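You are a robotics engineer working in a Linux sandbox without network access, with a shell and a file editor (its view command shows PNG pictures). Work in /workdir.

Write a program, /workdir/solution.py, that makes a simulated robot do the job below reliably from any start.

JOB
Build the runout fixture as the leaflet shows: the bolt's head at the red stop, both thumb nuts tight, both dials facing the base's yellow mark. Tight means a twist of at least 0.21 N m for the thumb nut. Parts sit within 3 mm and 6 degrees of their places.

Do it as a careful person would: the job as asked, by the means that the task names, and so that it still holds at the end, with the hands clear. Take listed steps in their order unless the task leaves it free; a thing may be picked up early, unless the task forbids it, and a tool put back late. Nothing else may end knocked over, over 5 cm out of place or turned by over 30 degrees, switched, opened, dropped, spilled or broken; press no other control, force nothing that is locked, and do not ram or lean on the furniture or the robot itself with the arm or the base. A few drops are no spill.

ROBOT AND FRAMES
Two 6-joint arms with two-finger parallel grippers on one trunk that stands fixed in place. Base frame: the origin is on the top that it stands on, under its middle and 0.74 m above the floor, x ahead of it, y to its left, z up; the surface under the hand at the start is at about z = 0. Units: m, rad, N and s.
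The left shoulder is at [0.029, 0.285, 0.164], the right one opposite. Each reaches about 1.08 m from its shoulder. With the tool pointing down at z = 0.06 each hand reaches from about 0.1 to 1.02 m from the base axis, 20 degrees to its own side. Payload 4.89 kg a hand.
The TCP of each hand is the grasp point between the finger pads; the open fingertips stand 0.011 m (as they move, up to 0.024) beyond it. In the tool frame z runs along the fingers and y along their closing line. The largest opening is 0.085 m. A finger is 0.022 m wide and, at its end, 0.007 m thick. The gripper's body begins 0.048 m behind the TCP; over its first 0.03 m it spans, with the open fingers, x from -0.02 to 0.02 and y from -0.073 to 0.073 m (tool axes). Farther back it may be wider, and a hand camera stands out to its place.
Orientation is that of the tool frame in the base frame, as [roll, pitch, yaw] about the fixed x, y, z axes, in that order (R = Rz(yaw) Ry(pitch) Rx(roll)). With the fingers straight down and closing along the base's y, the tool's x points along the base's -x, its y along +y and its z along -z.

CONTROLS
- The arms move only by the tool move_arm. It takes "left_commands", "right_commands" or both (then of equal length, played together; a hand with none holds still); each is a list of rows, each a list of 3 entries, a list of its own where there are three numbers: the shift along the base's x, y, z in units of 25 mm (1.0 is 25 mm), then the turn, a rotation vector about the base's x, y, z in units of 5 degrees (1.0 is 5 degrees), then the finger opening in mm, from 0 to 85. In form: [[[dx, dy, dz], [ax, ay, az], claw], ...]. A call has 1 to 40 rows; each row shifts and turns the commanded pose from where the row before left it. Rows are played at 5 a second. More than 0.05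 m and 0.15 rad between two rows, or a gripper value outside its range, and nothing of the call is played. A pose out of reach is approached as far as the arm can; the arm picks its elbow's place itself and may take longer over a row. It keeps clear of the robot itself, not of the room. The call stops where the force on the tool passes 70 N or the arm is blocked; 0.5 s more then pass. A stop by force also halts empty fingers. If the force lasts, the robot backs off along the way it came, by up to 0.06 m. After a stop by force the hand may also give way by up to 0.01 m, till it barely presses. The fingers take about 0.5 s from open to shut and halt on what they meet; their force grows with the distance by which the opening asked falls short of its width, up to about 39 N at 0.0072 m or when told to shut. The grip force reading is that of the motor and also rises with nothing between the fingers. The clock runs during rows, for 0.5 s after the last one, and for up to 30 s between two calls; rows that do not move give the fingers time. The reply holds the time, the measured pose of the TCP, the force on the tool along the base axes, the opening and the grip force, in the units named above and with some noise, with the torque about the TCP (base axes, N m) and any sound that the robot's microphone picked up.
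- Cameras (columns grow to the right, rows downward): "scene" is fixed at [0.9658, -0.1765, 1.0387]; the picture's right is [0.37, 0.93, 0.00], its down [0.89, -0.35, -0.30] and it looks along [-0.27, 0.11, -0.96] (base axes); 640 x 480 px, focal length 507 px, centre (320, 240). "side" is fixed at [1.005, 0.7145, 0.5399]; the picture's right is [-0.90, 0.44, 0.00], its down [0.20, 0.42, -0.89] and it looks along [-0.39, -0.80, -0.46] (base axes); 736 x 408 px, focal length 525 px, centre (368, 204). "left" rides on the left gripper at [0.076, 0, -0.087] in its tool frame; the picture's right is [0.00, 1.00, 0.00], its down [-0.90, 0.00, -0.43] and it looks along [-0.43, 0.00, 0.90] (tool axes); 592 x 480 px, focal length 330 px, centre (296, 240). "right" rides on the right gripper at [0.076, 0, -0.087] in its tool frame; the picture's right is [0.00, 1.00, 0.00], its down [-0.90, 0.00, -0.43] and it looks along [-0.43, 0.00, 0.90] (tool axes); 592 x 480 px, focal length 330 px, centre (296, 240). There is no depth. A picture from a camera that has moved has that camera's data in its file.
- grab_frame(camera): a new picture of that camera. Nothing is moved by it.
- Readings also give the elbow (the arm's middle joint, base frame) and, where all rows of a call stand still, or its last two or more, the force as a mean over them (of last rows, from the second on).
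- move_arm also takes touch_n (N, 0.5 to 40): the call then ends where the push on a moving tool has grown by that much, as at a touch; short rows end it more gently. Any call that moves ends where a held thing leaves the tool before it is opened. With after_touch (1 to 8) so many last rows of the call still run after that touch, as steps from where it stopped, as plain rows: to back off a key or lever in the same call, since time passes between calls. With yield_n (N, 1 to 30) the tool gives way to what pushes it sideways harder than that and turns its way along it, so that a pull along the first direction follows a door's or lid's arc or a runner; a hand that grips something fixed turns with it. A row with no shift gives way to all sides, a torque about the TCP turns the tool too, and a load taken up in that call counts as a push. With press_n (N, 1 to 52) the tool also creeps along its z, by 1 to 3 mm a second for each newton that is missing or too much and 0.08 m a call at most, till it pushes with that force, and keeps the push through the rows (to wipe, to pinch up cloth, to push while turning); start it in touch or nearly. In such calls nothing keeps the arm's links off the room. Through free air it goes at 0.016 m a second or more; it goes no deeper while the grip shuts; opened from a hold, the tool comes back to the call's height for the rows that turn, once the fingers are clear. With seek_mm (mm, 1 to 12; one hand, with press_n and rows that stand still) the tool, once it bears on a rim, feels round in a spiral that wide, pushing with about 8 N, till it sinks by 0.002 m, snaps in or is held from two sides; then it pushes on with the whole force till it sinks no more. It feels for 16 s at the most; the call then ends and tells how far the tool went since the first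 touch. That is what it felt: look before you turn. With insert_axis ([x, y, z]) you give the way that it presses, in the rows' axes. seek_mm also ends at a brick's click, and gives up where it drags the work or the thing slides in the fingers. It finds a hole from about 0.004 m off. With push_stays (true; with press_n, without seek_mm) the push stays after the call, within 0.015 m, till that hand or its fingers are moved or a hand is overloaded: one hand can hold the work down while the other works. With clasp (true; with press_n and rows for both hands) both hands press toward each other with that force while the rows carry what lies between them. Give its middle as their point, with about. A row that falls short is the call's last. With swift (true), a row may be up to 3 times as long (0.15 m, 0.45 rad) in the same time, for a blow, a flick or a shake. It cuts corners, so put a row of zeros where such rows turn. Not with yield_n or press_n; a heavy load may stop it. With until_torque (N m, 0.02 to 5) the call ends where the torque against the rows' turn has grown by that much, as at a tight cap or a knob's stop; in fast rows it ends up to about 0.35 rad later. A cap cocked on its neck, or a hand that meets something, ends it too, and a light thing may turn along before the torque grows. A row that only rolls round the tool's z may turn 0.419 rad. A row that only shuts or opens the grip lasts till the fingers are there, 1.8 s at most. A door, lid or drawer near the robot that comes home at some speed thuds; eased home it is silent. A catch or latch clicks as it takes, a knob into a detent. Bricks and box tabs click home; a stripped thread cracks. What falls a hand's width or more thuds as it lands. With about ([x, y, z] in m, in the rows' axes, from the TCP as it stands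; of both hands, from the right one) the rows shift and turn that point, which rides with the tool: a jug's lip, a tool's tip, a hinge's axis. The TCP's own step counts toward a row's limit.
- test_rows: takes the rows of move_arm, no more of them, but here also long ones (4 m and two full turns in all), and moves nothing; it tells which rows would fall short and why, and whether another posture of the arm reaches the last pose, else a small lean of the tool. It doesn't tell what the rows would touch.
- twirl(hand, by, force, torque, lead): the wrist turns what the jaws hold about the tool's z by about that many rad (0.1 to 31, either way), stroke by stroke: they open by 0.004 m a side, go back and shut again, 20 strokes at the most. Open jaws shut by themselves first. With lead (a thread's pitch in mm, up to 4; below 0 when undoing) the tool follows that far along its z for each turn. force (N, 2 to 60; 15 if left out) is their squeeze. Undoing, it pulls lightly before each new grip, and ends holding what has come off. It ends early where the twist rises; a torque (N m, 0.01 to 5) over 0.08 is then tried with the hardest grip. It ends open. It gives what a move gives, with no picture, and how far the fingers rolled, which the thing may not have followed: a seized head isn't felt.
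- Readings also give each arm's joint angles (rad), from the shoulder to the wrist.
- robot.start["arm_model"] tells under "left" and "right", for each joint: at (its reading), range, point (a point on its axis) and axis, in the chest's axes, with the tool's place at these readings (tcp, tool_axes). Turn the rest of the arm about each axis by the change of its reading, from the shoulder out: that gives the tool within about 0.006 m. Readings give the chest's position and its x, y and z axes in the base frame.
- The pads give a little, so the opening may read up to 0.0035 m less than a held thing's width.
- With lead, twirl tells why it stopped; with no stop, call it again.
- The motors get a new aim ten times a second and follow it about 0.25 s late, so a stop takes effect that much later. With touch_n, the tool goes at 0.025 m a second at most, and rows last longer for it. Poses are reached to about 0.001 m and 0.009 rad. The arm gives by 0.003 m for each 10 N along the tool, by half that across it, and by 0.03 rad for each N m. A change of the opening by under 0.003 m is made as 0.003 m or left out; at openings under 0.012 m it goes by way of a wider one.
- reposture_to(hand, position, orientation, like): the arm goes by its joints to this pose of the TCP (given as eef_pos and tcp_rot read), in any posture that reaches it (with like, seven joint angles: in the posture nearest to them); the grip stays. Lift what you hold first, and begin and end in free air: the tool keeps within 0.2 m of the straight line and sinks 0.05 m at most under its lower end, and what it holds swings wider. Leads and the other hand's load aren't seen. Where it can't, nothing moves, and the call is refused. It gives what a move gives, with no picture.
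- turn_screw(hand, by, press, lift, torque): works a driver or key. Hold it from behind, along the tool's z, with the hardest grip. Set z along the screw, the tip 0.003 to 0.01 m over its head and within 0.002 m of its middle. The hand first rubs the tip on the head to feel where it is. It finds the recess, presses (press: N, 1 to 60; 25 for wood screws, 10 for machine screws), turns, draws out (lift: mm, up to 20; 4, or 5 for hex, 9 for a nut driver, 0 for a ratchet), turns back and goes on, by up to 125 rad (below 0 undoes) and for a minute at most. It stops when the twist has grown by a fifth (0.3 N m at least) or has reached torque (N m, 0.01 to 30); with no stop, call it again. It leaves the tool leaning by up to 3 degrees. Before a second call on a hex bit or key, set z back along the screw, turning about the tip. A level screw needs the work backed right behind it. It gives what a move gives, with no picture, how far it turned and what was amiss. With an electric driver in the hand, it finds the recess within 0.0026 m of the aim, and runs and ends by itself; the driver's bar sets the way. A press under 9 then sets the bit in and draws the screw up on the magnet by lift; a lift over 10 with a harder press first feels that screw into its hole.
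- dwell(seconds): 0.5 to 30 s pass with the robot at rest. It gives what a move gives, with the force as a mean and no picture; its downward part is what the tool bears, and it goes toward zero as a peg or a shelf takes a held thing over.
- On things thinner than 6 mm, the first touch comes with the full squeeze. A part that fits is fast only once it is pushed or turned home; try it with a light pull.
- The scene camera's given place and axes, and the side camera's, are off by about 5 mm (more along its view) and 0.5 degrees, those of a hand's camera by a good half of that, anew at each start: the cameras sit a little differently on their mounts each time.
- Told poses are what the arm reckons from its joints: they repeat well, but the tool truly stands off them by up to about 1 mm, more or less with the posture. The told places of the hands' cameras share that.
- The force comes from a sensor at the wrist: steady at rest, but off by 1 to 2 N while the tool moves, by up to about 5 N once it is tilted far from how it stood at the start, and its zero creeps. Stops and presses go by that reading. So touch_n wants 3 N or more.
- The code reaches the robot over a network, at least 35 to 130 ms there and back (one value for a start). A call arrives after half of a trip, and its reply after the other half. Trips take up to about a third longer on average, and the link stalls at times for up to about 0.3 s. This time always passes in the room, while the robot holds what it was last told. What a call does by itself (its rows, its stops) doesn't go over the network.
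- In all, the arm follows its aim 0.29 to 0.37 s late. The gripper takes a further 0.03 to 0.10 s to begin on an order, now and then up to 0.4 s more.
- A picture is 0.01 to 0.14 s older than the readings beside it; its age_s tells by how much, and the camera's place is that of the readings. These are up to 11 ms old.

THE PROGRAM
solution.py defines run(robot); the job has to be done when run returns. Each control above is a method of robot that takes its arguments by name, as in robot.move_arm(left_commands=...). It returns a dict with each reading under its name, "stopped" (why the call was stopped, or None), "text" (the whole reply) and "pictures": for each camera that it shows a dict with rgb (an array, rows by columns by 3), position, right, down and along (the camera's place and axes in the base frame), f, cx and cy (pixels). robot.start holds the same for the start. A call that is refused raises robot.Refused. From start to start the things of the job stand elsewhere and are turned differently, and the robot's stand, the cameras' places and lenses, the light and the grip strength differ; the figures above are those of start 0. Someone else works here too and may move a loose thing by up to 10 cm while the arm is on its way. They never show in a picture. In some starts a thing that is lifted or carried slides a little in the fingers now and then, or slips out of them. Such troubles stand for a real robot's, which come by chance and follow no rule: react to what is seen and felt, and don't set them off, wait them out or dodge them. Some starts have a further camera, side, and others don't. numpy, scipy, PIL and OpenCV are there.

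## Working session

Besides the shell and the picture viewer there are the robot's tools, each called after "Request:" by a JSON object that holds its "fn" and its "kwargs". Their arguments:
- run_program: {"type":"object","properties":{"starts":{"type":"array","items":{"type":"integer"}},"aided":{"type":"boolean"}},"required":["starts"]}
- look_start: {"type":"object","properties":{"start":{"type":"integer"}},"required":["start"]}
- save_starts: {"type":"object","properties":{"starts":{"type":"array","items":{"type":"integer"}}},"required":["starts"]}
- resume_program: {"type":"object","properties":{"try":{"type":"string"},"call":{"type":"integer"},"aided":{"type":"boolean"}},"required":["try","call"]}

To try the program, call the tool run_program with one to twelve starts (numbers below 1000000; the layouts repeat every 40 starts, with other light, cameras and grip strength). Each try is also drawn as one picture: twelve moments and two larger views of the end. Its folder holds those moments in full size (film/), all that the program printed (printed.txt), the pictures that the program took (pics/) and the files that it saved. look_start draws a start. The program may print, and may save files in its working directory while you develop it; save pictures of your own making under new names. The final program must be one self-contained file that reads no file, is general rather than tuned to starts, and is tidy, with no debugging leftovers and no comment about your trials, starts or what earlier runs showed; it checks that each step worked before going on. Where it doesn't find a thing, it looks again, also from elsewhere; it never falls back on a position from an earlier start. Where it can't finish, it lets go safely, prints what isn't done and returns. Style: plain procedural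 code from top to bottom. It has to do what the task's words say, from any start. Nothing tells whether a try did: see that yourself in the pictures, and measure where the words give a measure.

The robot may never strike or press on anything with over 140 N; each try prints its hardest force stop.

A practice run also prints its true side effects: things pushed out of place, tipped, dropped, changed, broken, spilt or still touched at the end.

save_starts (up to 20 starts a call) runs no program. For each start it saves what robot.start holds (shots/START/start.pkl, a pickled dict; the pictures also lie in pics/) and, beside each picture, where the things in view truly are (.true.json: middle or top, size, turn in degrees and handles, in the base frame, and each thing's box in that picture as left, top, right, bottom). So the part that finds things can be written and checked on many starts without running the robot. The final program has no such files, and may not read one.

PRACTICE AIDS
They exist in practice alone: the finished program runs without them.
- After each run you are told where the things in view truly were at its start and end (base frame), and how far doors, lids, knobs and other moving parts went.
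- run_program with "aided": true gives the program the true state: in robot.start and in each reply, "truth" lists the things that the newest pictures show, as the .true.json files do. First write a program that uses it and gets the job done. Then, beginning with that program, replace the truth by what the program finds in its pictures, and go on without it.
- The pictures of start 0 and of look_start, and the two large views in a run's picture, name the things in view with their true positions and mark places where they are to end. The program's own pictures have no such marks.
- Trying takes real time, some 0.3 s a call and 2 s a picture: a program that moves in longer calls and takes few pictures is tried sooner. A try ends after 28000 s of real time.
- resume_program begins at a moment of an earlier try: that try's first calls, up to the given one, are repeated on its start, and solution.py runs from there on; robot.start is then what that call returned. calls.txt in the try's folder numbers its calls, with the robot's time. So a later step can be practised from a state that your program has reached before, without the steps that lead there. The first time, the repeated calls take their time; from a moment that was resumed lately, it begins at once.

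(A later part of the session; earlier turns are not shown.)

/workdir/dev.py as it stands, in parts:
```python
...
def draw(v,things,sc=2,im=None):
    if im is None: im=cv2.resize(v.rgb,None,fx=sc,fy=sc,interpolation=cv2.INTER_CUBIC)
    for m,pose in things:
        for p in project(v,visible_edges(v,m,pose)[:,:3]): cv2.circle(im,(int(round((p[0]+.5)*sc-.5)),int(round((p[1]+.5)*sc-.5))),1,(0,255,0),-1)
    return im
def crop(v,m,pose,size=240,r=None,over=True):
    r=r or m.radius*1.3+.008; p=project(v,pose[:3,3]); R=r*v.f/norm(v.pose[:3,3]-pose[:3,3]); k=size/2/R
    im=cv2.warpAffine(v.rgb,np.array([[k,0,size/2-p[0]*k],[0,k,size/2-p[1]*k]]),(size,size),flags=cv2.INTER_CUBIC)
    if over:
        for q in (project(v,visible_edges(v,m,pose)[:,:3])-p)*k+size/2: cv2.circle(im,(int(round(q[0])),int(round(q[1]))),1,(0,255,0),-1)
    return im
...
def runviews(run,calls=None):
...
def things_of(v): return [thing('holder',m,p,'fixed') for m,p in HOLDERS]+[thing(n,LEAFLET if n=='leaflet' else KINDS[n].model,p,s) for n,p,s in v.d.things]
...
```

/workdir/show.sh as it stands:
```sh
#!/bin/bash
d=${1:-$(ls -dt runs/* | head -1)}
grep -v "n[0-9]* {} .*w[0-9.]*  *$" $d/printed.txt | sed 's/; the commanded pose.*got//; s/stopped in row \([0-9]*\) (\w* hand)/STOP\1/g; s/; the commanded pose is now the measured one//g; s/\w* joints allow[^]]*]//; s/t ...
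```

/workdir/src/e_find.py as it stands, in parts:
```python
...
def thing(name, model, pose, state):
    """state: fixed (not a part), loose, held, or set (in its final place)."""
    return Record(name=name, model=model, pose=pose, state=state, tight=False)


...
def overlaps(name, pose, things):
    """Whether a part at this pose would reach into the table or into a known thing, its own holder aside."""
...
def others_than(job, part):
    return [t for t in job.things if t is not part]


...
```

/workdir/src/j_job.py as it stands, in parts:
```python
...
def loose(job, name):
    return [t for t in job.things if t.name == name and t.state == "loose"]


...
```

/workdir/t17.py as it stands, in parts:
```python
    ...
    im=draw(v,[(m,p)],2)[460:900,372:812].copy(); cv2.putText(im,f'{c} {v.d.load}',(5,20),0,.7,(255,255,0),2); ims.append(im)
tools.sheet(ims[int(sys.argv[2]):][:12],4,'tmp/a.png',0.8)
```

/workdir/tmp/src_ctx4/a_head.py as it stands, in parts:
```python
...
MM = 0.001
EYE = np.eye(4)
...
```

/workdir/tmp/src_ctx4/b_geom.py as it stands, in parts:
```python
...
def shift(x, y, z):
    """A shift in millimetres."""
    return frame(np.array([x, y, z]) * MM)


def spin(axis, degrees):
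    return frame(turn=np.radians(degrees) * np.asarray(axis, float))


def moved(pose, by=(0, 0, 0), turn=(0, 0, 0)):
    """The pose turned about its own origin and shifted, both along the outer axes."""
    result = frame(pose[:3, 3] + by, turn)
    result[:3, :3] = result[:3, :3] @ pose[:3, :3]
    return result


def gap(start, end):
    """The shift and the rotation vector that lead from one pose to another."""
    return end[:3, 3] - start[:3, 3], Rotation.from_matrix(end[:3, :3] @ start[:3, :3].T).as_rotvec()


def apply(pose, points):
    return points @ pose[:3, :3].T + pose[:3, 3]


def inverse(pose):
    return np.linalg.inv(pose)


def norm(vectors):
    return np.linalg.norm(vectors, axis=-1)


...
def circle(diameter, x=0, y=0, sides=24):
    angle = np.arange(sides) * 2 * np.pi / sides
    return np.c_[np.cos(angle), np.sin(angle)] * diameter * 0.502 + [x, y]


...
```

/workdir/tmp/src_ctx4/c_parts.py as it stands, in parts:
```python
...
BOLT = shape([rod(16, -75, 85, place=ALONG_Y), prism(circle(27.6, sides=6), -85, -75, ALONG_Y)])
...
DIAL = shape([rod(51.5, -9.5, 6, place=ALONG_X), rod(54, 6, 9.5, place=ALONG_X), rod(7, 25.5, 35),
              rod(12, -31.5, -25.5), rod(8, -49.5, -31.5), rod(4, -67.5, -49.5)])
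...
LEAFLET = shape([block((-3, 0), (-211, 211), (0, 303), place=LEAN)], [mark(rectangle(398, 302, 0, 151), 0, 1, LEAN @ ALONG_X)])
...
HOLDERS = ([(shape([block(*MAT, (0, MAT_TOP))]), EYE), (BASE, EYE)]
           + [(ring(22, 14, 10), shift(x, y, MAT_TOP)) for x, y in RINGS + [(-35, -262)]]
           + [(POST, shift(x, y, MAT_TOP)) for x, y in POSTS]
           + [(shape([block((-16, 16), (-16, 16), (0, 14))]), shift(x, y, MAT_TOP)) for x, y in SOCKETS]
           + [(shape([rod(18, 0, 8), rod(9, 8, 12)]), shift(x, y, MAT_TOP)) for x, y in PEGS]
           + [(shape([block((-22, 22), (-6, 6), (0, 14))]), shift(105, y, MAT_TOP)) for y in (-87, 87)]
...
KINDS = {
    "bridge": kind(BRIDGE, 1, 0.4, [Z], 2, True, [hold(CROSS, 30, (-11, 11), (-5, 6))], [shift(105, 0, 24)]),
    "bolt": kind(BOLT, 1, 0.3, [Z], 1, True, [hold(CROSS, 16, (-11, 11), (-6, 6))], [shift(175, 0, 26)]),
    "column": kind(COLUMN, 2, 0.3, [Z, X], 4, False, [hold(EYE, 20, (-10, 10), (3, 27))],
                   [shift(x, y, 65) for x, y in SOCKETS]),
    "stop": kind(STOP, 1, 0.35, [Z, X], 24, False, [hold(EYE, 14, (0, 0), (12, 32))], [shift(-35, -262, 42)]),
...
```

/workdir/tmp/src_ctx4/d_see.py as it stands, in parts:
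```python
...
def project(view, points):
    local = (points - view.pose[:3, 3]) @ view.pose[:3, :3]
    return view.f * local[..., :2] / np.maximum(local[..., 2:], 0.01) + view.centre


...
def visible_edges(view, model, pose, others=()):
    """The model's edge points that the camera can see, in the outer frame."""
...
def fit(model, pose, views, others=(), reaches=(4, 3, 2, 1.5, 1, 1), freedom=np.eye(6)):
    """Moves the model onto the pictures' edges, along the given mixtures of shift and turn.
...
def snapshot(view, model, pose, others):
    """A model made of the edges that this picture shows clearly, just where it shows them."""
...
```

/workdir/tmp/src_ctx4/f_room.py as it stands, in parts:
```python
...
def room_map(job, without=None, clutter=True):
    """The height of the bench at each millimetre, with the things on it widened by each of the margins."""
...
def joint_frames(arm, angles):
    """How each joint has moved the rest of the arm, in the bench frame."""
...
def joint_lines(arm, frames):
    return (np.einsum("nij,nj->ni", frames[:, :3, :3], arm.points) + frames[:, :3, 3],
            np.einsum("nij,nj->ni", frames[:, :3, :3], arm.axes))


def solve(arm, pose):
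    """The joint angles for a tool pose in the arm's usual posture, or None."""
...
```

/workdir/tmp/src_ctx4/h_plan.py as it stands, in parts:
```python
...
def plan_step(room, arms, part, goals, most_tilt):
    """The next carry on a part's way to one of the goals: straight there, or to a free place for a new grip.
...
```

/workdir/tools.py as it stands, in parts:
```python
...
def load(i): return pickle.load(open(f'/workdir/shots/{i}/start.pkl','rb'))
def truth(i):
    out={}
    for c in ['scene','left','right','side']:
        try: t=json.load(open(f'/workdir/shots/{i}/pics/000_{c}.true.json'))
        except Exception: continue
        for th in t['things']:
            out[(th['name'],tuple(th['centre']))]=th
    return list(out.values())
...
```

View /workdir/runs/018_start4/film.png

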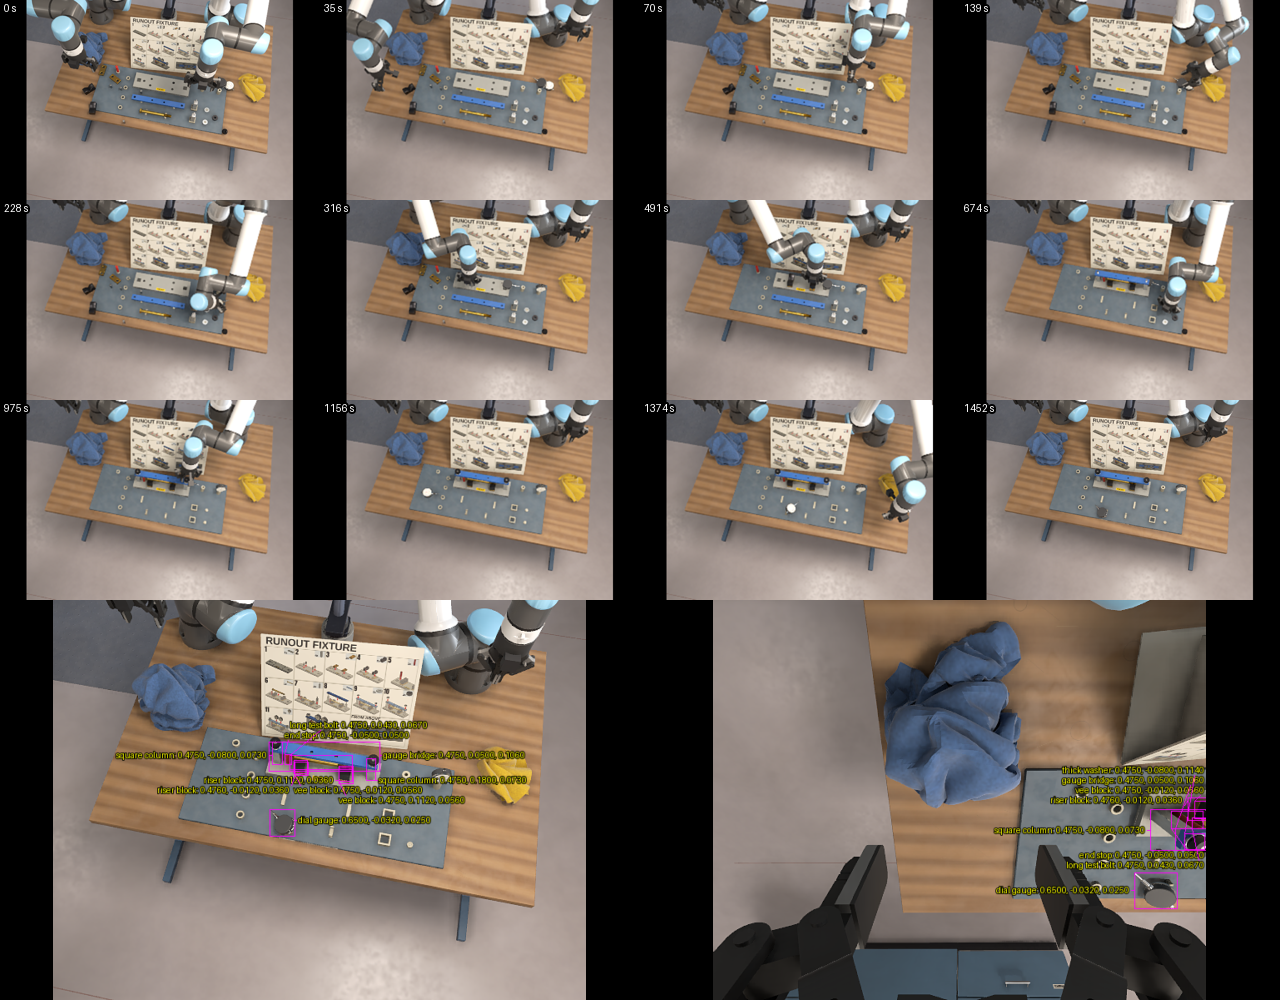

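```bash
cd /workdir && ./show.sh runs/018_start4 230 | awk '/#8[3-9] |#9[0-9] |#1[12][0-9] |#13[0-3] |#52[0-9] |#53[0-9] |#5[67][0-9] |#6[12][0-9] |#6[89][0-9] /' ; sed -n '561,572p;619,628p;685,696p' runs/018_start4/calls.txt | cut -c1-260
```

```text
 #83 t131 located dial at[-64.9 366.9 18.2] d[ 0.1 -0.4 -1.3] r[-5.2 2. 15.1] s0.43
 #83 t131 located dial at[-69.2 324.1 30.8] d[-0.2 0.8 -0.3] r[-3.6 -3.4 -0.9] s0.45
 #85 t139 glance dial at[-69.2 323.4 29.2] d[ 0.1 -0.6 -1.6] r[0.3 0.9 0.5] s0.43
 #86 t141 l n8 {'touch_n': 6} at[-71. 332.2 41.4] err[ 0.6 -0.7 -0.4] F[0.1 0.9 0.1] T[-7. -5. -1.] g0.0 w62.4 
 #91 t151 slide 0.49 dial at[-0.2 0. 13.2] d[-0.1 0. 0. ] r[-0. -0.4 -0. ] s0.51
 #92 t153 l n13 {'touch_n': 4} at[-21.8 322.7 124.7] err[ 0.3 0.7 37.6] F[ 1.5 0.9 -0.4] T[ 10. 16. -10.] g35.3 w52.8 STOP5: touch 
 #92 t153 lowered dial at[-21.8 322.7 124.7] d[ 0.3 0.7 34.6] r[-0.1 0.1 0.3] s36.00
 #93 t155 l n8 {'press_n': 16, 'yield_n': 1.5} at[-21.1 323.4 102.5] err[ 0.7 0.7 -22.2] F[2.2 2.8 1.2] T[19. 4. -2.] g35.8 w52.8 
 #93 t155 pressed dial at[-21.1 323.4 102.5] d[ 1. 1.4 12.4] r[ 0.1 -0.1 0.3] s0.00
 #94 t174 l n2 {'press_n': 16, 'seek_mm': 5} at[-16.1 322.5 90.2] err[ 5.1 -0.8 -12.3] F[-1.4 -3.8 6. ] T[-22. -3. 0.] g35.6 w52.8 went: [0.0054, -0.0006, -0.001]
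 #94 t174 sought dial at[-16.1 322.5 90.2] d[6.1 0.6 0.1] r[ 0.1 1.3 -4.1] s0.00
 #110 t213 slide 0.50 dial at[ 7.3 -0. 11.8] d[ 0.1 0. -0.1] r[-0. 0.2 -0. ] s0.51
 #111 t214 l n3 {'touch_n': 4} at[ 61.3 314.3 31.5] err[-0.2 -0.1 3.1] F[-0.7 -0.2 0.6] T[ 2. -11. 2.] g35.8 w53.6 STOP3: touch 
 #111 t214 lowered dial at[ 61.3 314.3 31.5] d[-0.2 -0.1 0.1] r[-0. -0.1 -0.1] s-0.00
 #119 t224 located dial at[ 54.3 318.5 16.9] d[-0.8 0.6 -2.7] r[-0.4 -0.3 0.9] s0.44
 #121 t228 glance dial at[ 53.6 318.9 16.6] d[-0.6 0.4 -0.3] r[ 1.9 -0.4 -0.7] s0.49
 #122 t230 l n6 {'touch_n': 6} at[ 58.4 314.7 34.3] err[ 0.1 0.1 -0.1] F[-1.4 0. -1.4] T[ 8. -11. -8.] g0.0 w70.5 
 #127 t241 slide 0.32 dial at[-8.9 0. 21. ] d[-2.9 -0. 3.5] r[ 0. -8.1 -0. ] s0.44
 #129 t244 slide 0.44 dial at[-8.9 0. 21.5] d[-0. 0. 0.5] r[ 0. 3.3 -0. ] s0.47
 #130 t246 l n13 {'touch_n': 4} at[-16.8 203.8 108.4] err[ 0.5 -0.1 21.4] F[-0.5 -1.2 0.8] T[ 2. -6. 1.] g35.5 w52.0 STOP10: touch 
 #130 t246 lowered dial at[-16.8 203.8 108.4] d[ 0.5 -0.1 18.4] r[0.1 0.2 0. ] s36.00
 #131 t249 l n8 {'press_n': 16, 'yield_n': 1.5} at[-16.9 203. 108. ] err[-0.1 -0.8 -0.4] F[ 0.2 -2. 14.3] T[12. -7. 1.] g35.9 w52.0 
 #131 t249 pressed dial at[-16.9 203. 108. ] d[ 0.4 -0.9 18. ] r[ 0.9 -0.1 0.3] s0.00
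 #132 t253 l n2 {'press_n': 16, 'seek_mm': 5} at[-17.1 199.3 90.9] err[ -0.2 -3.7 -17.1] F[-1.6 -1.4 1.6] T[ 3. -4. -5.] g35.7 w52.0 STOP2: sank went: [-0.0001, -0.0038, -0.0172] STOP2: sank
 #132 t253 sought dial at[-17.1 199.3 90.9] d[ 0.2 -4.6 0.9] r[-1.2 1.7 0.1] s0.00
 #520 t1126 located dial at[-37.4 138.9 39.5] d[-0.9 -0.4 -0. ] r[ 0. 0. -0.3] s0.43
 #522 t1132 glance dial at[-38.1 136.8 36.3] d[-0.7 -2.1 -3.2] r[-1. -2.4 -0.8] s0.41
 #523 t1134 l n5 {'touch_n': 6} at[-30.9 182.4 59.2] err[-0. 1. 0.2] F[-0.4 -0.1 0. ] T[ 2. -8. 0.] g0.0 w24.1 
 #528 t1140 slide 0.08 dial at[-46. 0. 9.3] d[ -2. 0. -10.4] r[ 0. -12. 0.] s0.14
 #531 t1147 l n6 {'touch_n': 4} at[ 104.9 -234. 35.7] err[ 0.6 0.3 11.4] F[-0.4 -1.1 2. ] T[ 9. -10. -1.] g36.0 w7.5 STOP5: touch 
 #561 t1198 glance dial at[ 107.3 -283.8 19.3] d[-0. 0.6 -0.2] r[ 0.5 -0.2 0.1] s0.43
 #562 t1200 r n6 {'touch_n': 6} at[ 106.1 -290.2 33.5] err[-0.1 0. -0.3] F[-1.7 -2.2 -3.6] T[ 55. -25. -15.] g0.0 w69.9 
 #569 t1215 r n6 {'touch_n': 4} at[108.1 12.2 84.5] err[-0.7 0.2 14.9] F[2.3 0.7 2.8] T[ 10. 43. -16.] g35.8 w52.0 STOP5: touch 
 #577 t1225 located dial at[114.2 -0.5 79.6] d[ 0.7 -0.7 3.3] r[-2.6 0.8 1.2] s0.09
 #616 t1308 located dial at[-12.4 315.5 80.2] d[-2.8 0.4 -1.2] r[-0.5 -2.9 -2. ] s0.51
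 #618 t1311 glance dial at[-12. 315.5 78.8] d[ 0.4 0.1 -1.4] r[0. 0.2 0.4] s0.52
 #619 t1314 l n10 {'touch_n': 6} at[-12.8 316.1 98.3] err[ 0.1 0.5 -0.3] F[ 0.1 0.2 -0.5] T[-6. -1. 0.] g0.0 w70.9 
 #624 t1320 l n11 {} at[-30.1 342.1 154.1] err[ 45. -66.6 -28. ] F[ 0.1 -0.4 -1.1] T[6. 0. 1.] g26.9 w0.0 STOP3: the held thing left the tool 
 #682 t1420 located dial at[156.1 -32.3 24.5] d[ 0.6 -1.4 -2.5] r[ 6.3 -7.6 -0.5] s0.38
 #684 t1425 glance dial at[155.5 -32.8 20.9] d[-0.6 -0.5 -3.6] r[ 0.3 0.4 -0.1] s0.36
 #685 t1428 r n7 {'touch_n': 6} at[160.1 -35.1 40.5] err[ 0.4 -0.4 0.2] F[-1.2 -2.2 -2.4] T[ 38. -5. -21.] g0.0 w69.9 
 #692 t1443 r n6 {'touch_n': 4} at[108.8 12.9 85.4] err[-0.6 0.1 15.6] F[2.1 0.3 2.8] T[ 13. 42. -14.] g35.6 w53.6 STOP4: touch 
561 1198.6 s grab_frame
562 1200.5 s move_arm
563 1202.5 s move_arm
564 1202.6 s grab_frame
565 1204.1 s move_arm
566 1209.0 s move_arm
567 1210.0 s move_arm
568 1213.3 s move_arm
569 1214.8 s move_arm
570 1216.2 s move_arm
571 1218.2 s move_arm
572 1220.7 s move_arm
619 1313.5 s move_arm
620 1315.5 s move_arm
621 1315.6 s grab_frame
622 1317.7 s move_arm
623 1318.9 s move_arm
624 1320.2 s move_arm
625 1321.4 s move_arm
626 1323.4 s move_arm
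627 1328.8 s move_arm
628 1329.0 s grab_frame
685 1427.5 s move_arm
686 1429.5 s move_arm
687 1429.6 s grab_frame
688 1431.1 s move_arm
689 1436.8 s move_arm
690 1438.0 s move_arm
691 1441.3 s move_arm
692 1442.8 s move_arm
693 1444.1 s move_arm
694 1446.1 s move_arm
695 1451.7 s move_arm
696 1451.8 s grab_frame
```

```bash
cd /workdir && cat > tv.py <<'EOF'
"""tv.py run call,call,... [name] [r]: crops with model overlay around a part (or held load)"""
from dev import *
run=sys.argv[1]; calls=[]
for c in sys.argv[2].split(','):
    a=c.split('-'); calls+=range(int(a[0]),int(a[-1])+1)
V=runviews(run,set(calls)); ims=[]
for c,v in V.items():
    T=[(t.model,t.pose) for t in things_of(v) if t.state in('loose','set')]
    if v.d.load: T.append((KINDS[v.d.load].model,v.pose@inverse(v.d.grip@v.d.mount)))
    im=draw(v,T if 'raw' not in sys.argv else [],1,v.rgb.copy()); cv2.putText(im,str(c),(5,20),0,.7,(255,255,0),2); ims.append(im[:430])
n=3 if len(ims)>4 else 2
while len(ims)%n: ims.append(ims[0]*0)
Image.fromarray(np.vstack([np.hstack(ims[i:i+n]) for i in range(0,len(ims),n)])).save('tmp/a.png'); print(list(V))
EOF
sed -i 's/cv2.circle(im,(int(round((p\[0\]+.5)\*sc-.5)),int(round((p\[1\]+.5)\*sc-.5))),1,(0,255,0),-1)/cv2.circle(im,(int(round((p[0]+.5)*sc-.5)),int(round((p[1]+.5)*sc-.5))),int(sc>1),(0,255,0),-1)/' dev.py; python tv.py 018_start4 85-91,121-129
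```

```text
[85, 88, 91, 121, 124, 127, 129]
```

View /workdir/tmp/a.png

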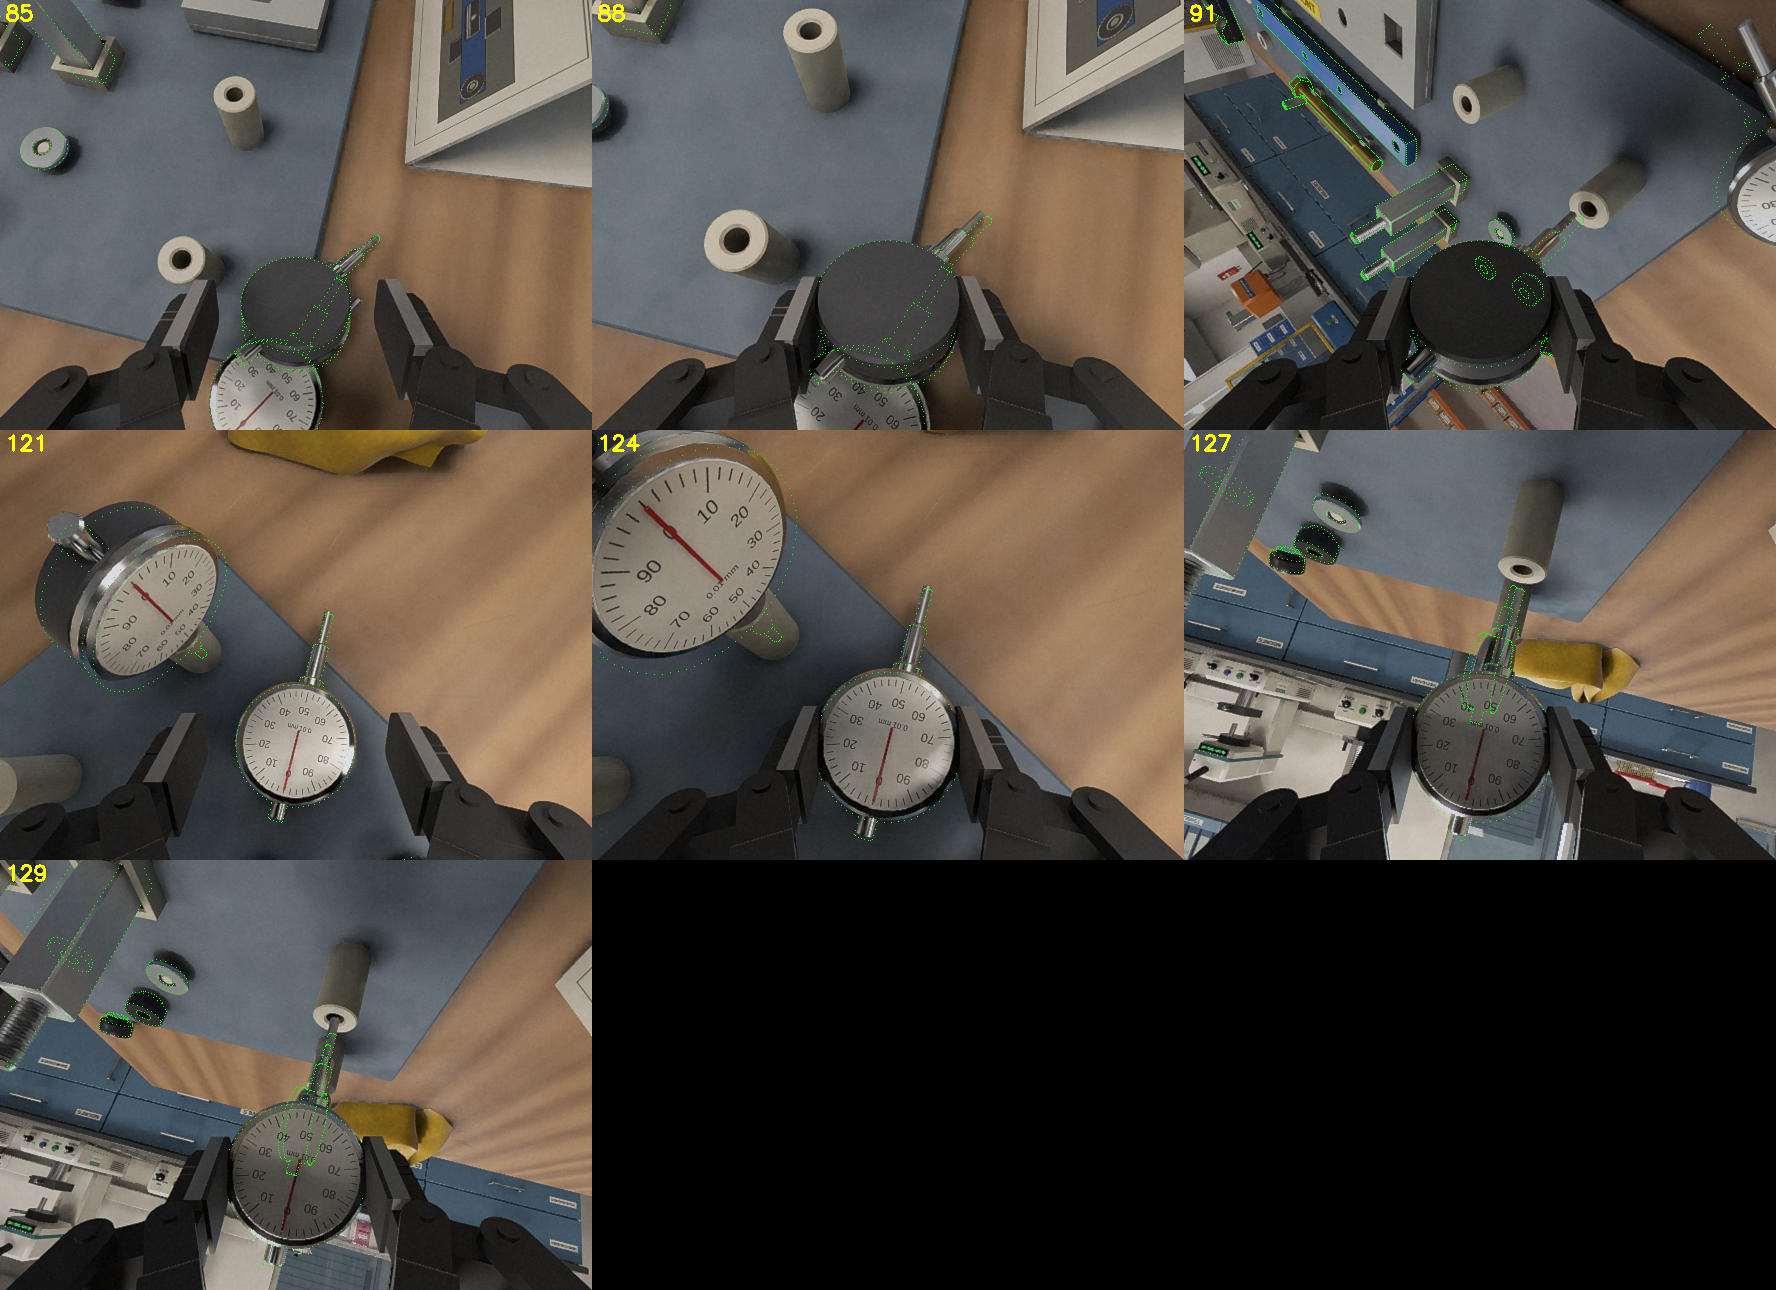

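```bash
cd /workdir && ls runs/018_start4/pics | head -8; python tv.py 018_start4 618-640
```

```text
000_left.json
000_left.png
000_right.json
000_right.png
000_scene.json
000_scene.png
000_side.json
000_side.png
[618, 621, 628, 630, 632, 634, 636, 638, 640]
```

View /workdir/tmp/a.png

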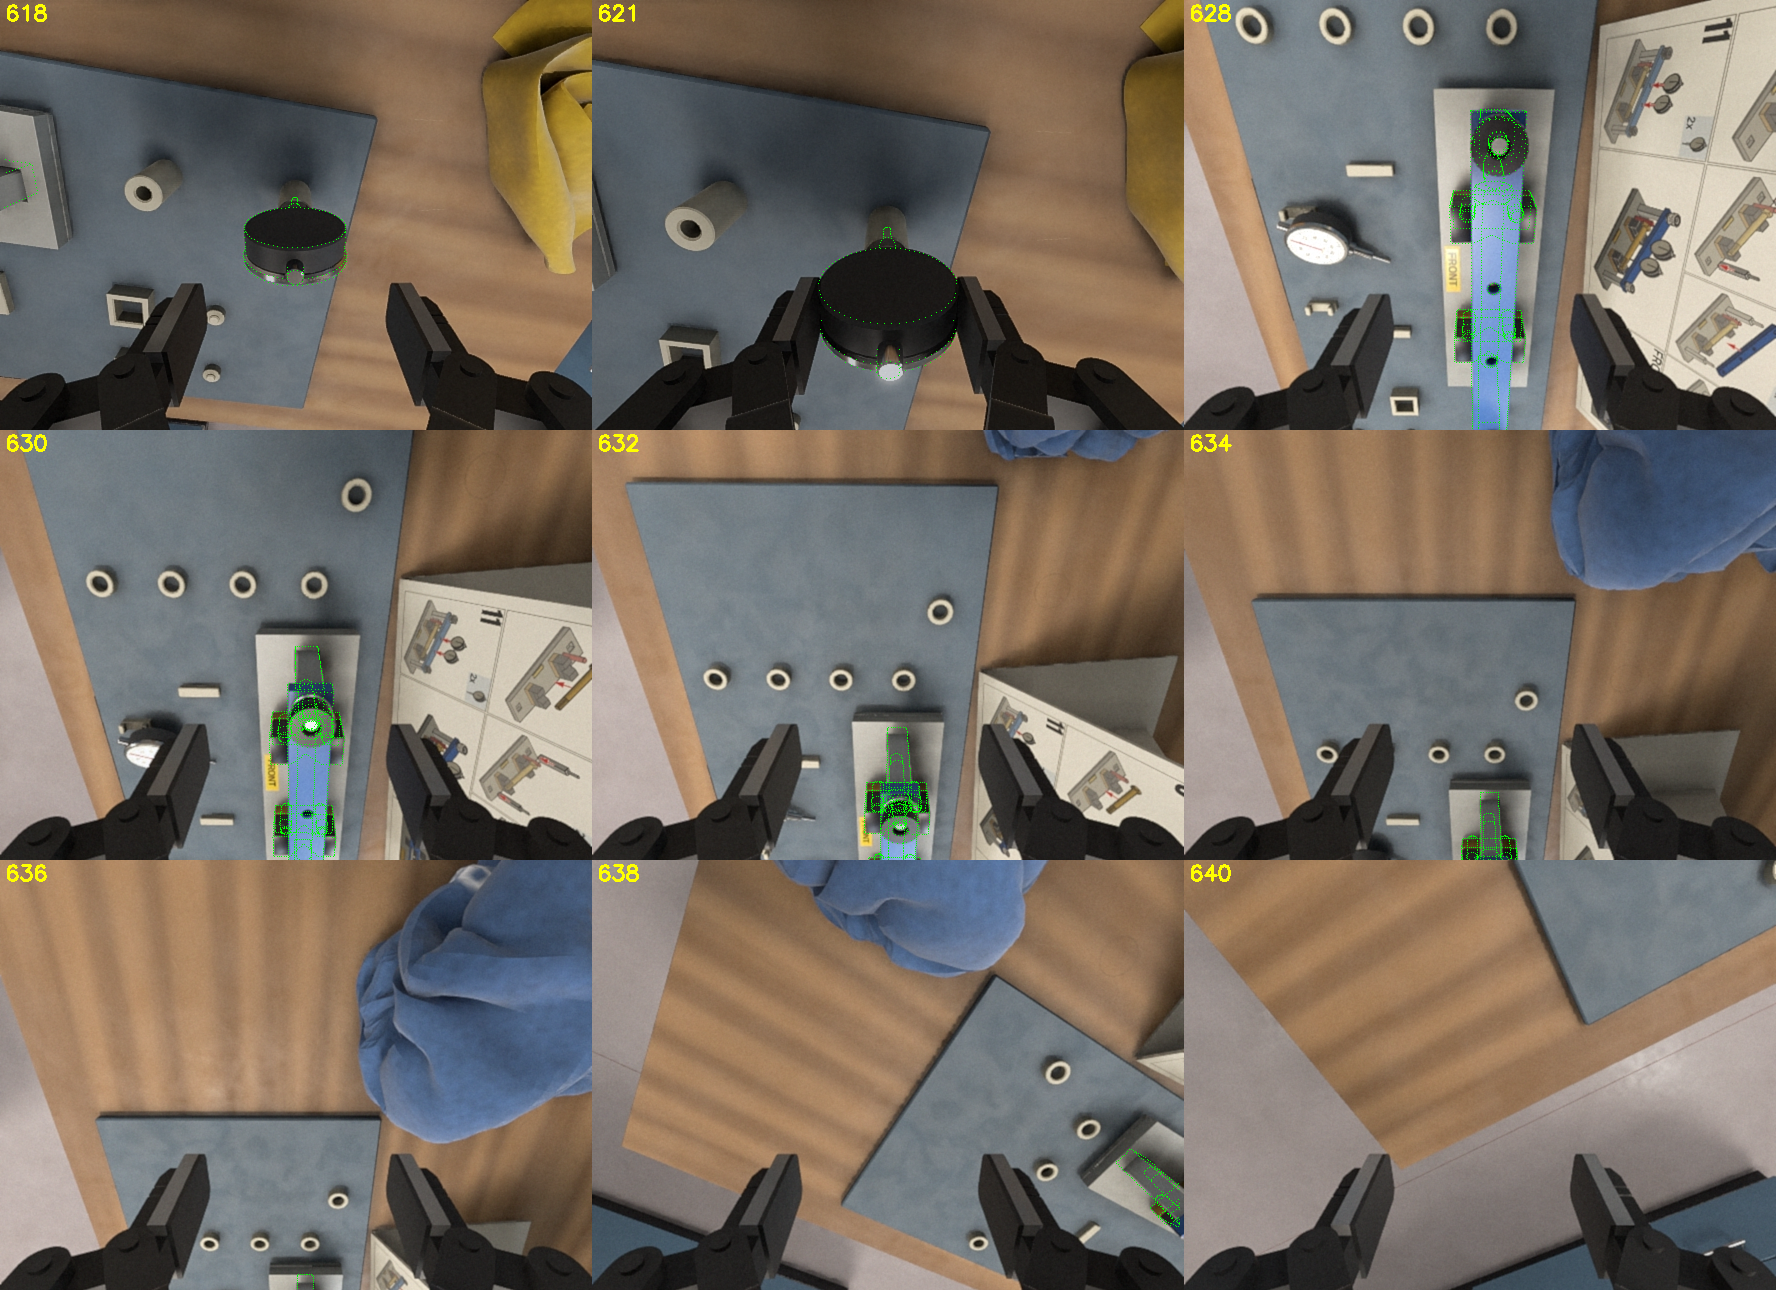

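```bash
cd /workdir && ls -l --time-style=full-iso runs/018_start0/*.pkl runs/018_start4/*.pkl runs/018_start*/film.png runs/018_start*/solution.py | awk '{print $7, $9}' | sort | head -70; ls runs/018_start0/pics/*.png | wc -l; ls runs/018_start4/pics/*.png | wc -l; ls runs/018_start4/pics | grep -c true
```

```text
00:00:00.000000000 runs/018_start0/film.png
00:00:00.000000000 runs/018_start4/film.png
16:42:32.666662175 runs/018_start4/solution.py
16:42:33.092947490 runs/018_start0/solution.py
16:44:54.819976911 runs/018_start4/state77.pkl
16:45:12.137360076 runs/018_start0/state77.pkl
16:46:21.903176998 runs/018_start0/state95.pkl
16:47:07.771961525 runs/018_start0/state112.pkl
16:47:19.181336436 runs/018_start4/state96.pkl
16:48:14.208056394 runs/018_start4/state113.pkl
16:48:14.877863743 runs/018_start0/state137.pkl
16:49:16.405411081 runs/018_start0/state161.pkl
16:49:17.894077006 runs/018_start4/state134.pkl
16:50:19.547621984 runs/018_start4/state158.pkl
16:50:20.217373070 runs/018_start0/state185.pkl
16:51:15.683081135 runs/018_start4/state181.pkl
16:52:11.349644161 runs/018_start4/state204.pkl
16:53:08.845380182 runs/018_start4/state227.pkl
16:53:21.885966742 runs/018_start0/state202.pkl
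16:53:59.311337511 runs/018_start4/state247.pkl
16:54:25.188851010 runs/018_start0/state226.pkl
16:54:56.473604007 runs/018_start4/state266.pkl
16:55:20.314891869 runs/018_start0/state247.pkl
16:56:05.722034747 runs/018_start4/state287.pkl
16:56:14.413388009 runs/018_start0/state266.pkl
16:57:15.705699853 runs/018_start4/state306.pkl
16:57:26.157522869 runs/018_start0/state287.pkl
16:58:51.019181647 runs/018_start4/state329.pkl
16:59:28.143509060 runs/018_start0/state304.pkl
16:59:47.391705607 runs/018_start4/state350.pkl
17:00:20.923030201 runs/018_start0/state322.pkl
17:01:02.484740608 runs/018_start4/state373.pkl
17:01:32.403523948 runs/018_start0/state344.pkl
17:03:06.195135133 runs/018_start4/state397.pkl
17:03:46.664254388 runs/018_start4/state415.pkl
17:04:49.672564865 runs/018_start4/state434.pkl
17:06:03.969194457 runs/018_start4/state453.pkl
17:10:24.289423856 runs/018_start0/views.pkl
17:17:47.329115918 runs/018_start4/state474.pkl
17:29:02.224690241 runs/018_start4/state495.pkl
17:29:37.288356480 runs/018_start4/state514.pkl
17:31:40.498578557 runs/018_start4/state553.pkl
17:33:07.729410339 runs/018_start4/state590.pkl
17:34:03.393635974 runs/018_start4/state610.pkl
17:36:37.285254235 runs/018_start4/state675.pkl
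17:38:15.497494345 runs/018_start4/views.pkl
213
265
0
```

```bash
cd /workdir && ls -l --time-style=full-iso runs/008_*/pics.pkl runs/008_*/solution.py 2>/dev/null | awk '{print $7, $9}' | sort
```

```text
13:29:28.669147410 runs/008_start42/solution.py
13:29:28.875449008 runs/008_start46/solution.py
13:29:29.279251737 runs/008_start47/solution.py
13:29:29.883321309 runs/008_start44/solution.py
13:29:43.686817522 runs/008_start51/solution.py
13:29:43.876547267 runs/008_start40/solution.py
13:29:44.734551371 runs/008_start45/solution.py
13:29:44.970938090 runs/008_start48/solution.py
13:29:59.960814072 runs/008_start49/solution.py
13:30:01.132831240 runs/008_start54/solution.py
13:30:45.896868013 runs/008_start44/pics.pkl
13:30:45.980868017 runs/008_start46/pics.pkl
13:30:46.008868018 runs/008_start47/pics.pkl
13:31:03.240868745 runs/008_start48/pics.pkl
13:31:05.188868827 runs/008_start40/pics.pkl
13:31:44.696870493 runs/008_start42/pics.pkl
13:32:05.288871362 runs/008_start45/pics.pkl
13:32:19.544871963 runs/008_start51/pics.pkl
13:32:19.928871979 runs/008_start49/pics.pkl
13:32:29.348872377 runs/008_start54/pics.pkl
```

```bash
cd /workdir && cat >> dev.py <<'EOF'
def load_state(f):
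    s=pickle.load(open(f,'rb'))
    job=Record(things=[thing('holder',m,p,'fixed') for m,p in HOLDERS]+[thing(n,LEAFLET if n=='leaflet' else KINDS[n].model,p,st) for n,p,st in s['things']],clutter=s['clutter'],arms=[Record(load=None,**a) for a in s['arms']],lost_at=None)
    return job
EOF
cat > t19.py <<'EOF'
from dev import *
job=load_state('runs/018_start4/state553.pkl')
d=[t for t in loose(job,'dial') if t.pose[2,2]<.9][0]
homes=[home@turn for home in KINDS['dial'].homes if not overlaps('dial',home,others_than(job,d)) for turn in (EYE,spin(Z,180))]
p=plan_step(room_map(job,d),job.arms,d,homes,60)
T=p.goal@p.grip; a=p.arm
print(a.name,p.cost,(a.bench@T).round(3)[:3]*1000,solve(a,T)*57.3,solve(a,p.start@p.grip)*57.3, a.ranges*57.3)
pts,ax=joint_lines(a,joint_frames(a,solve(a,T))); print(apply(a.bench,pts)*1000)
l=job.arms[1]; print(l.told[:3,3]*1000,l.angles*57.3); print(apply(l.bench,joint_lines(l,joint_frames(l,l.angles))[0])*1000)
V=runviews('018_start0',{346,348,350,364,366,368})
ims=[]
for c,v in V.items():
    b=[t for t in things_of(v) if t.name=='bolt'][0]
    pose=shift(175,0,26) if c<360 else shift(0,-10.9,67)
    for y in(-80,80):
        m=Record(edges=BOLT.edges,solids=BOLT.solids,radius=.012)
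        P=pose@shift(0,y,0); q=project(v,P[:3,3]); R=.022*v.f/norm(v.pose[:3,3]-P[:3,3]); k=140/R
        im=cv2.warpAffine(v.rgb,np.array([[k,0,140-q[0]*k],[0,k,140-q[1]*k]]),(280,280),flags=cv2.INTER_CUBIC)
        for u in (project(v,visible_edges(v,BOLT,pose)[:,:3])-q)*k+140: cv2.circle(im,(int(round(u[0])),int(round(u[1]))),1,(0,255,0),-1)
        ims.append(im)
Image.fromarray(np.vstack([np.hstack(ims[0::2]),np.hstack(ims[1::2])])).save('tmp/a.png')
print([t for t in tools.truth(0)['scene']['things'] if 'bolt' in t['name']] if isinstance(tools.truth(0),dict) and 'scene' in tools.truth(0) else [t for t in tools.truth(0) if 'bolt' in str(t)])
EOF
python t19.py
```

```text
right 2.8333715374981043 [[ 196. -836.  513.  452.]
 [-704. -484. -520.  287.]
 [ 683. -259. -683.   87.]] [ 63.4  64.3   0.   35.1  80.3 133.7 -42.7] [-14.4  24.5   0.  125.5 146.2  45.1 -95.4] [[-170.  170.]
 [ -95.  112.]
 [   0.    0.]
 [   2.  164.]
 [ -66.  273.]
 [-170.  170.]
 [-175.  175.]]
[[  60.1 -420.2  163.9]
 [ -63.3 -358.4  163.9]
 [ -63.3 -358.4  163.9]
 [ 225.4  -74.8  348.5]
 [ 398.6  271.   284.9]
 [ 285.2  327.9  284.9]
 [ 378.7  360.4  184. ]]
[329.3 418.3 359.6] [-29.6 -35.5   0.  111.9  76.3  89.9 -29.6]
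[[  60.1  419.8  163.9]
 [ 128.3  299.8  163.9]
 [ 128.3  299.8  163.9]
 [-151.2  291.7  509.9]
 [ 180.   479.9  602.2]
 [ 242.8  369.6  602.2]
 [ 329.7  418.8  502.1]]
[{'name': 'long test bolt', 'centre': [0.65, -0.05, 0.026], 'size': [0.024, 0.028, 0.17], 'yaw': 180.0, 'tilt': 90, 'foot_top_z': [0.013, 0.039], 'box': [338, 214, 386, 266]}]
```

View /workdir/tmp/a.png

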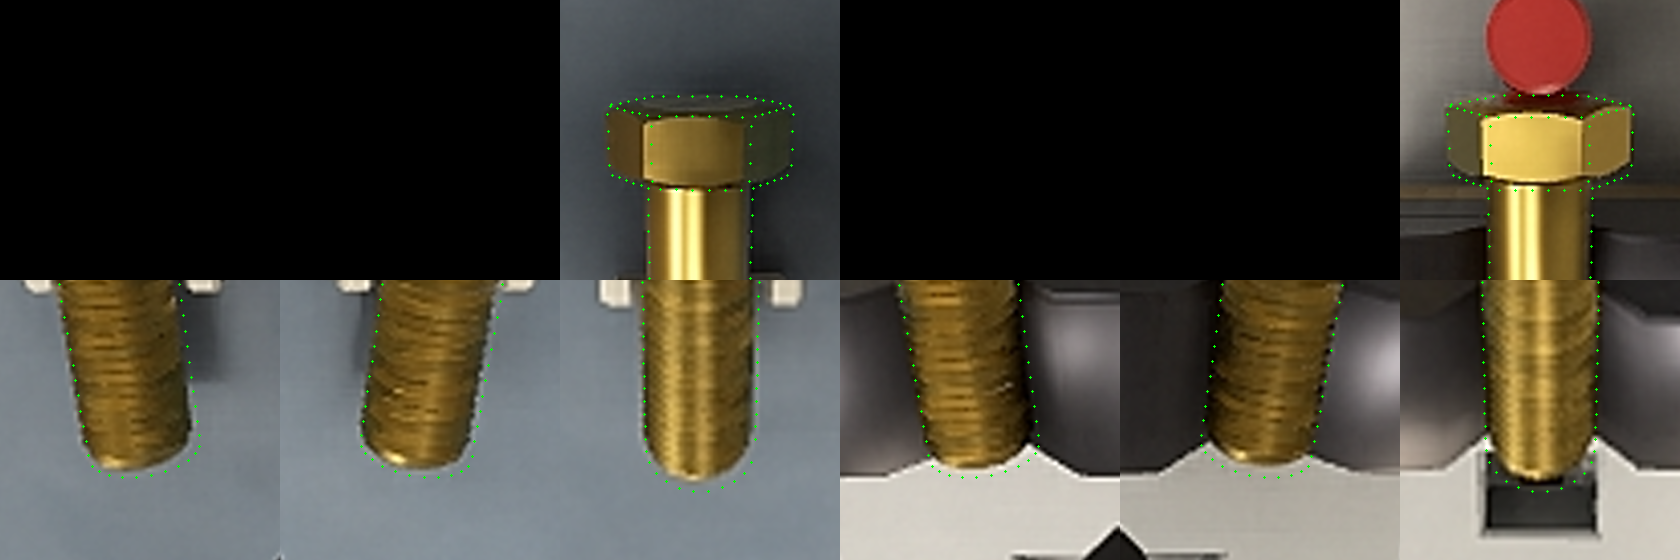

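```bash
cd /workdir && cat > t20.py <<'EOF'
from dev import *
V=runviews('018_start4',{88,91,124,127,129})
for first,later in((124,(124,127,129)),(88,(88,91))):
    v=V[first]; held=inverse(v.d.grip); mount=v.d.mount
    snap=snapshot(v,DIAL,v.pose@inverse(v.d.grip@mount),[])
    print(len(snap.edges),(snap.edges[:,2]<-.031).sum())
    ims=[]
    for c in later:
        w=V[c]; w.pose=mount
        for nm,m in(('snap',snap),('model',DIAL)):
            out=[]
            for t in range(-24,25,2):
                p,s=max((fit(m,moved(held,np.array([x,0,z])*MM,np.radians(t)*Y),[w],(),(4,3,2,1.5,1),np.eye(6)[[0,2]]) for x,z in((0,0),(-3,4))),key=lambda f:f[1])
                out.append((s,t,p))
            print(c,nm,' '.join(f'{t}:{s*100:.0f}' for s,t,p in out)); s,t,p=max(out,key=lambda o:o[0]); print('   best',t,gap(held,p)[0]*1000)
        p6,s6=fit(DIAL,p,[w],(),(3,2,1.5,1,1)); print('   6d',s6,gap(held,p6)[0]*1000,np.degrees(gap(held,p6)[1]))
        ims.append(np.vstack([crop(w,DIAL,p,450,r=.06,over=False),crop(w,DIAL,p,450,r=.06)]))
    if first==124: Image.fromarray(np.hstack(ims)).save('tmp/a.png')
EOF
python t20.py
```

```text
104 38
124 snap -24:33 -22:36 -20:36 -18:36 -16:40 -14:42 -12:45 -10:47 -8:50 -6:51 -4:57 -2:61 0:64 2:60 4:56 6:52 8:49 10:44 12:39 14:38 16:36 18:33 20:31 22:29 24:27
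   best 0 [-0.  0.  0.]
124 model -24:37 -22:34 -20:33 -18:40 -16:39 -14:35 -12:35 -10:37 -8:39 -6:40 -4:38 -2:40 0:42 2:42 4:37 6:34 8:32 10:32 12:31 14:31 16:32 18:32 20:30 22:28 24:29
   best 0 [ 1.5  0.  -0.2]
   6d 0.41800177115982445 [ 1.2 -0.2  0.2] [-0.2  0.6 -0. ]
127 snap -24:35 -22:39 -20:38 -18:37 -16:38 -14:39 -12:41 -10:44 -8:45 -6:44 -4:45 -2:45 0:44 2:44 4:43 6:42 8:41 10:40 12:41 14:39 16:37 18:36 20:38 22:36 24:36
   best -8 [-1.1  0.   2. ]
127 model -24:39 -22:38 -20:36 -18:41 -16:44 -14:38 -12:39 -10:41 -8:44 -6:44 -4:45 -2:46 0:44 2:44 4:45 6:47 8:44 10:44 12:40 14:36 16:38 18:38 20:35 22:35 24:32
   best 6 [-3.2  0.   5.8]
   6d 0.47155042328536473 [-2.8  0.3  5.7] [0.7 5.2 0.4]
129 snap -24:36 -22:36 -20:38 -18:38 -16:40 -14:41 -12:43 -10:45 -8:45 -6:46 -4:47 -2:46 0:48 2:46 4:46 6:45 8:44 10:41 12:37 14:40 16:37 18:35 20:33 22:32 24:34
   best 0 [-3.6  0.   5.1]
129 model -24:37 -22:36 -20:36 -18:39 -16:43 -14:39 -12:40 -10:40 -8:40 -6:41 -4:46 -2:45 0:42 2:47 4:48 6:45 8:43 10:39 12:39 14:40 16:39 18:32 20:33 22:31 24:30
   best 4 [-1.9  0.   3.3]
   6d 0.4886457865101427 [-1.9  0.1  3.4] [ 0.   4.2 -0.2]
135 28
88 snap -24:16 -22:18 -20:19 -18:21 -16:21 -14:26 -12:27 -10:30 -8:37 -6:42 -4:45 -2:46 0:60 2:46 4:40 6:38 8:34 10:35 12:35 14:34 16:35 18:35 20:33 22:31 24:31
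   best 0 [-0.  0.  0.]
88 model -24:18 -22:20 -20:20 -18:22 -16:23 -14:25 -12:25 -10:23 -8:30 -6:34 -4:38 -2:37 0:40 2:40 4:36 6:33 8:32 10:32 12:33 14:32 16:32 18:34 20:29 22:31 24:31
   best 0 [-0.5  0.   1.5]
   6d 0.42755856984347573 [-0.9  0.1  2.3] [-1.1  1.  -0.7]
91 snap -24:17 -22:22 -20:23 -18:23 -16:26 -14:30 -12:34 -10:37 -8:38 -6:43 -4:46 -2:44 0:49 2:42 4:39 6:39 8:38 10:37 12:39 14:37 16:35 18:36 20:31 22:32 24:33
   best 0 [-0.2  0.   0.2]
91 model -24:19 -22:21 -20:22 -18:24 -16:27 -14:29 -12:28 -10:25 -8:32 -6:38 -4:43 -2:38 0:42 2:41 4:35 6:33 8:31 10:35 12:37 14:34 16:37 18:39 20:31 22:36 24:35
   best -4 [0.1 0.  1.5]
   6d 0.4492325204945649 [0.2 0.3 1.4] [ 0.7 -3.8  0. ]
```

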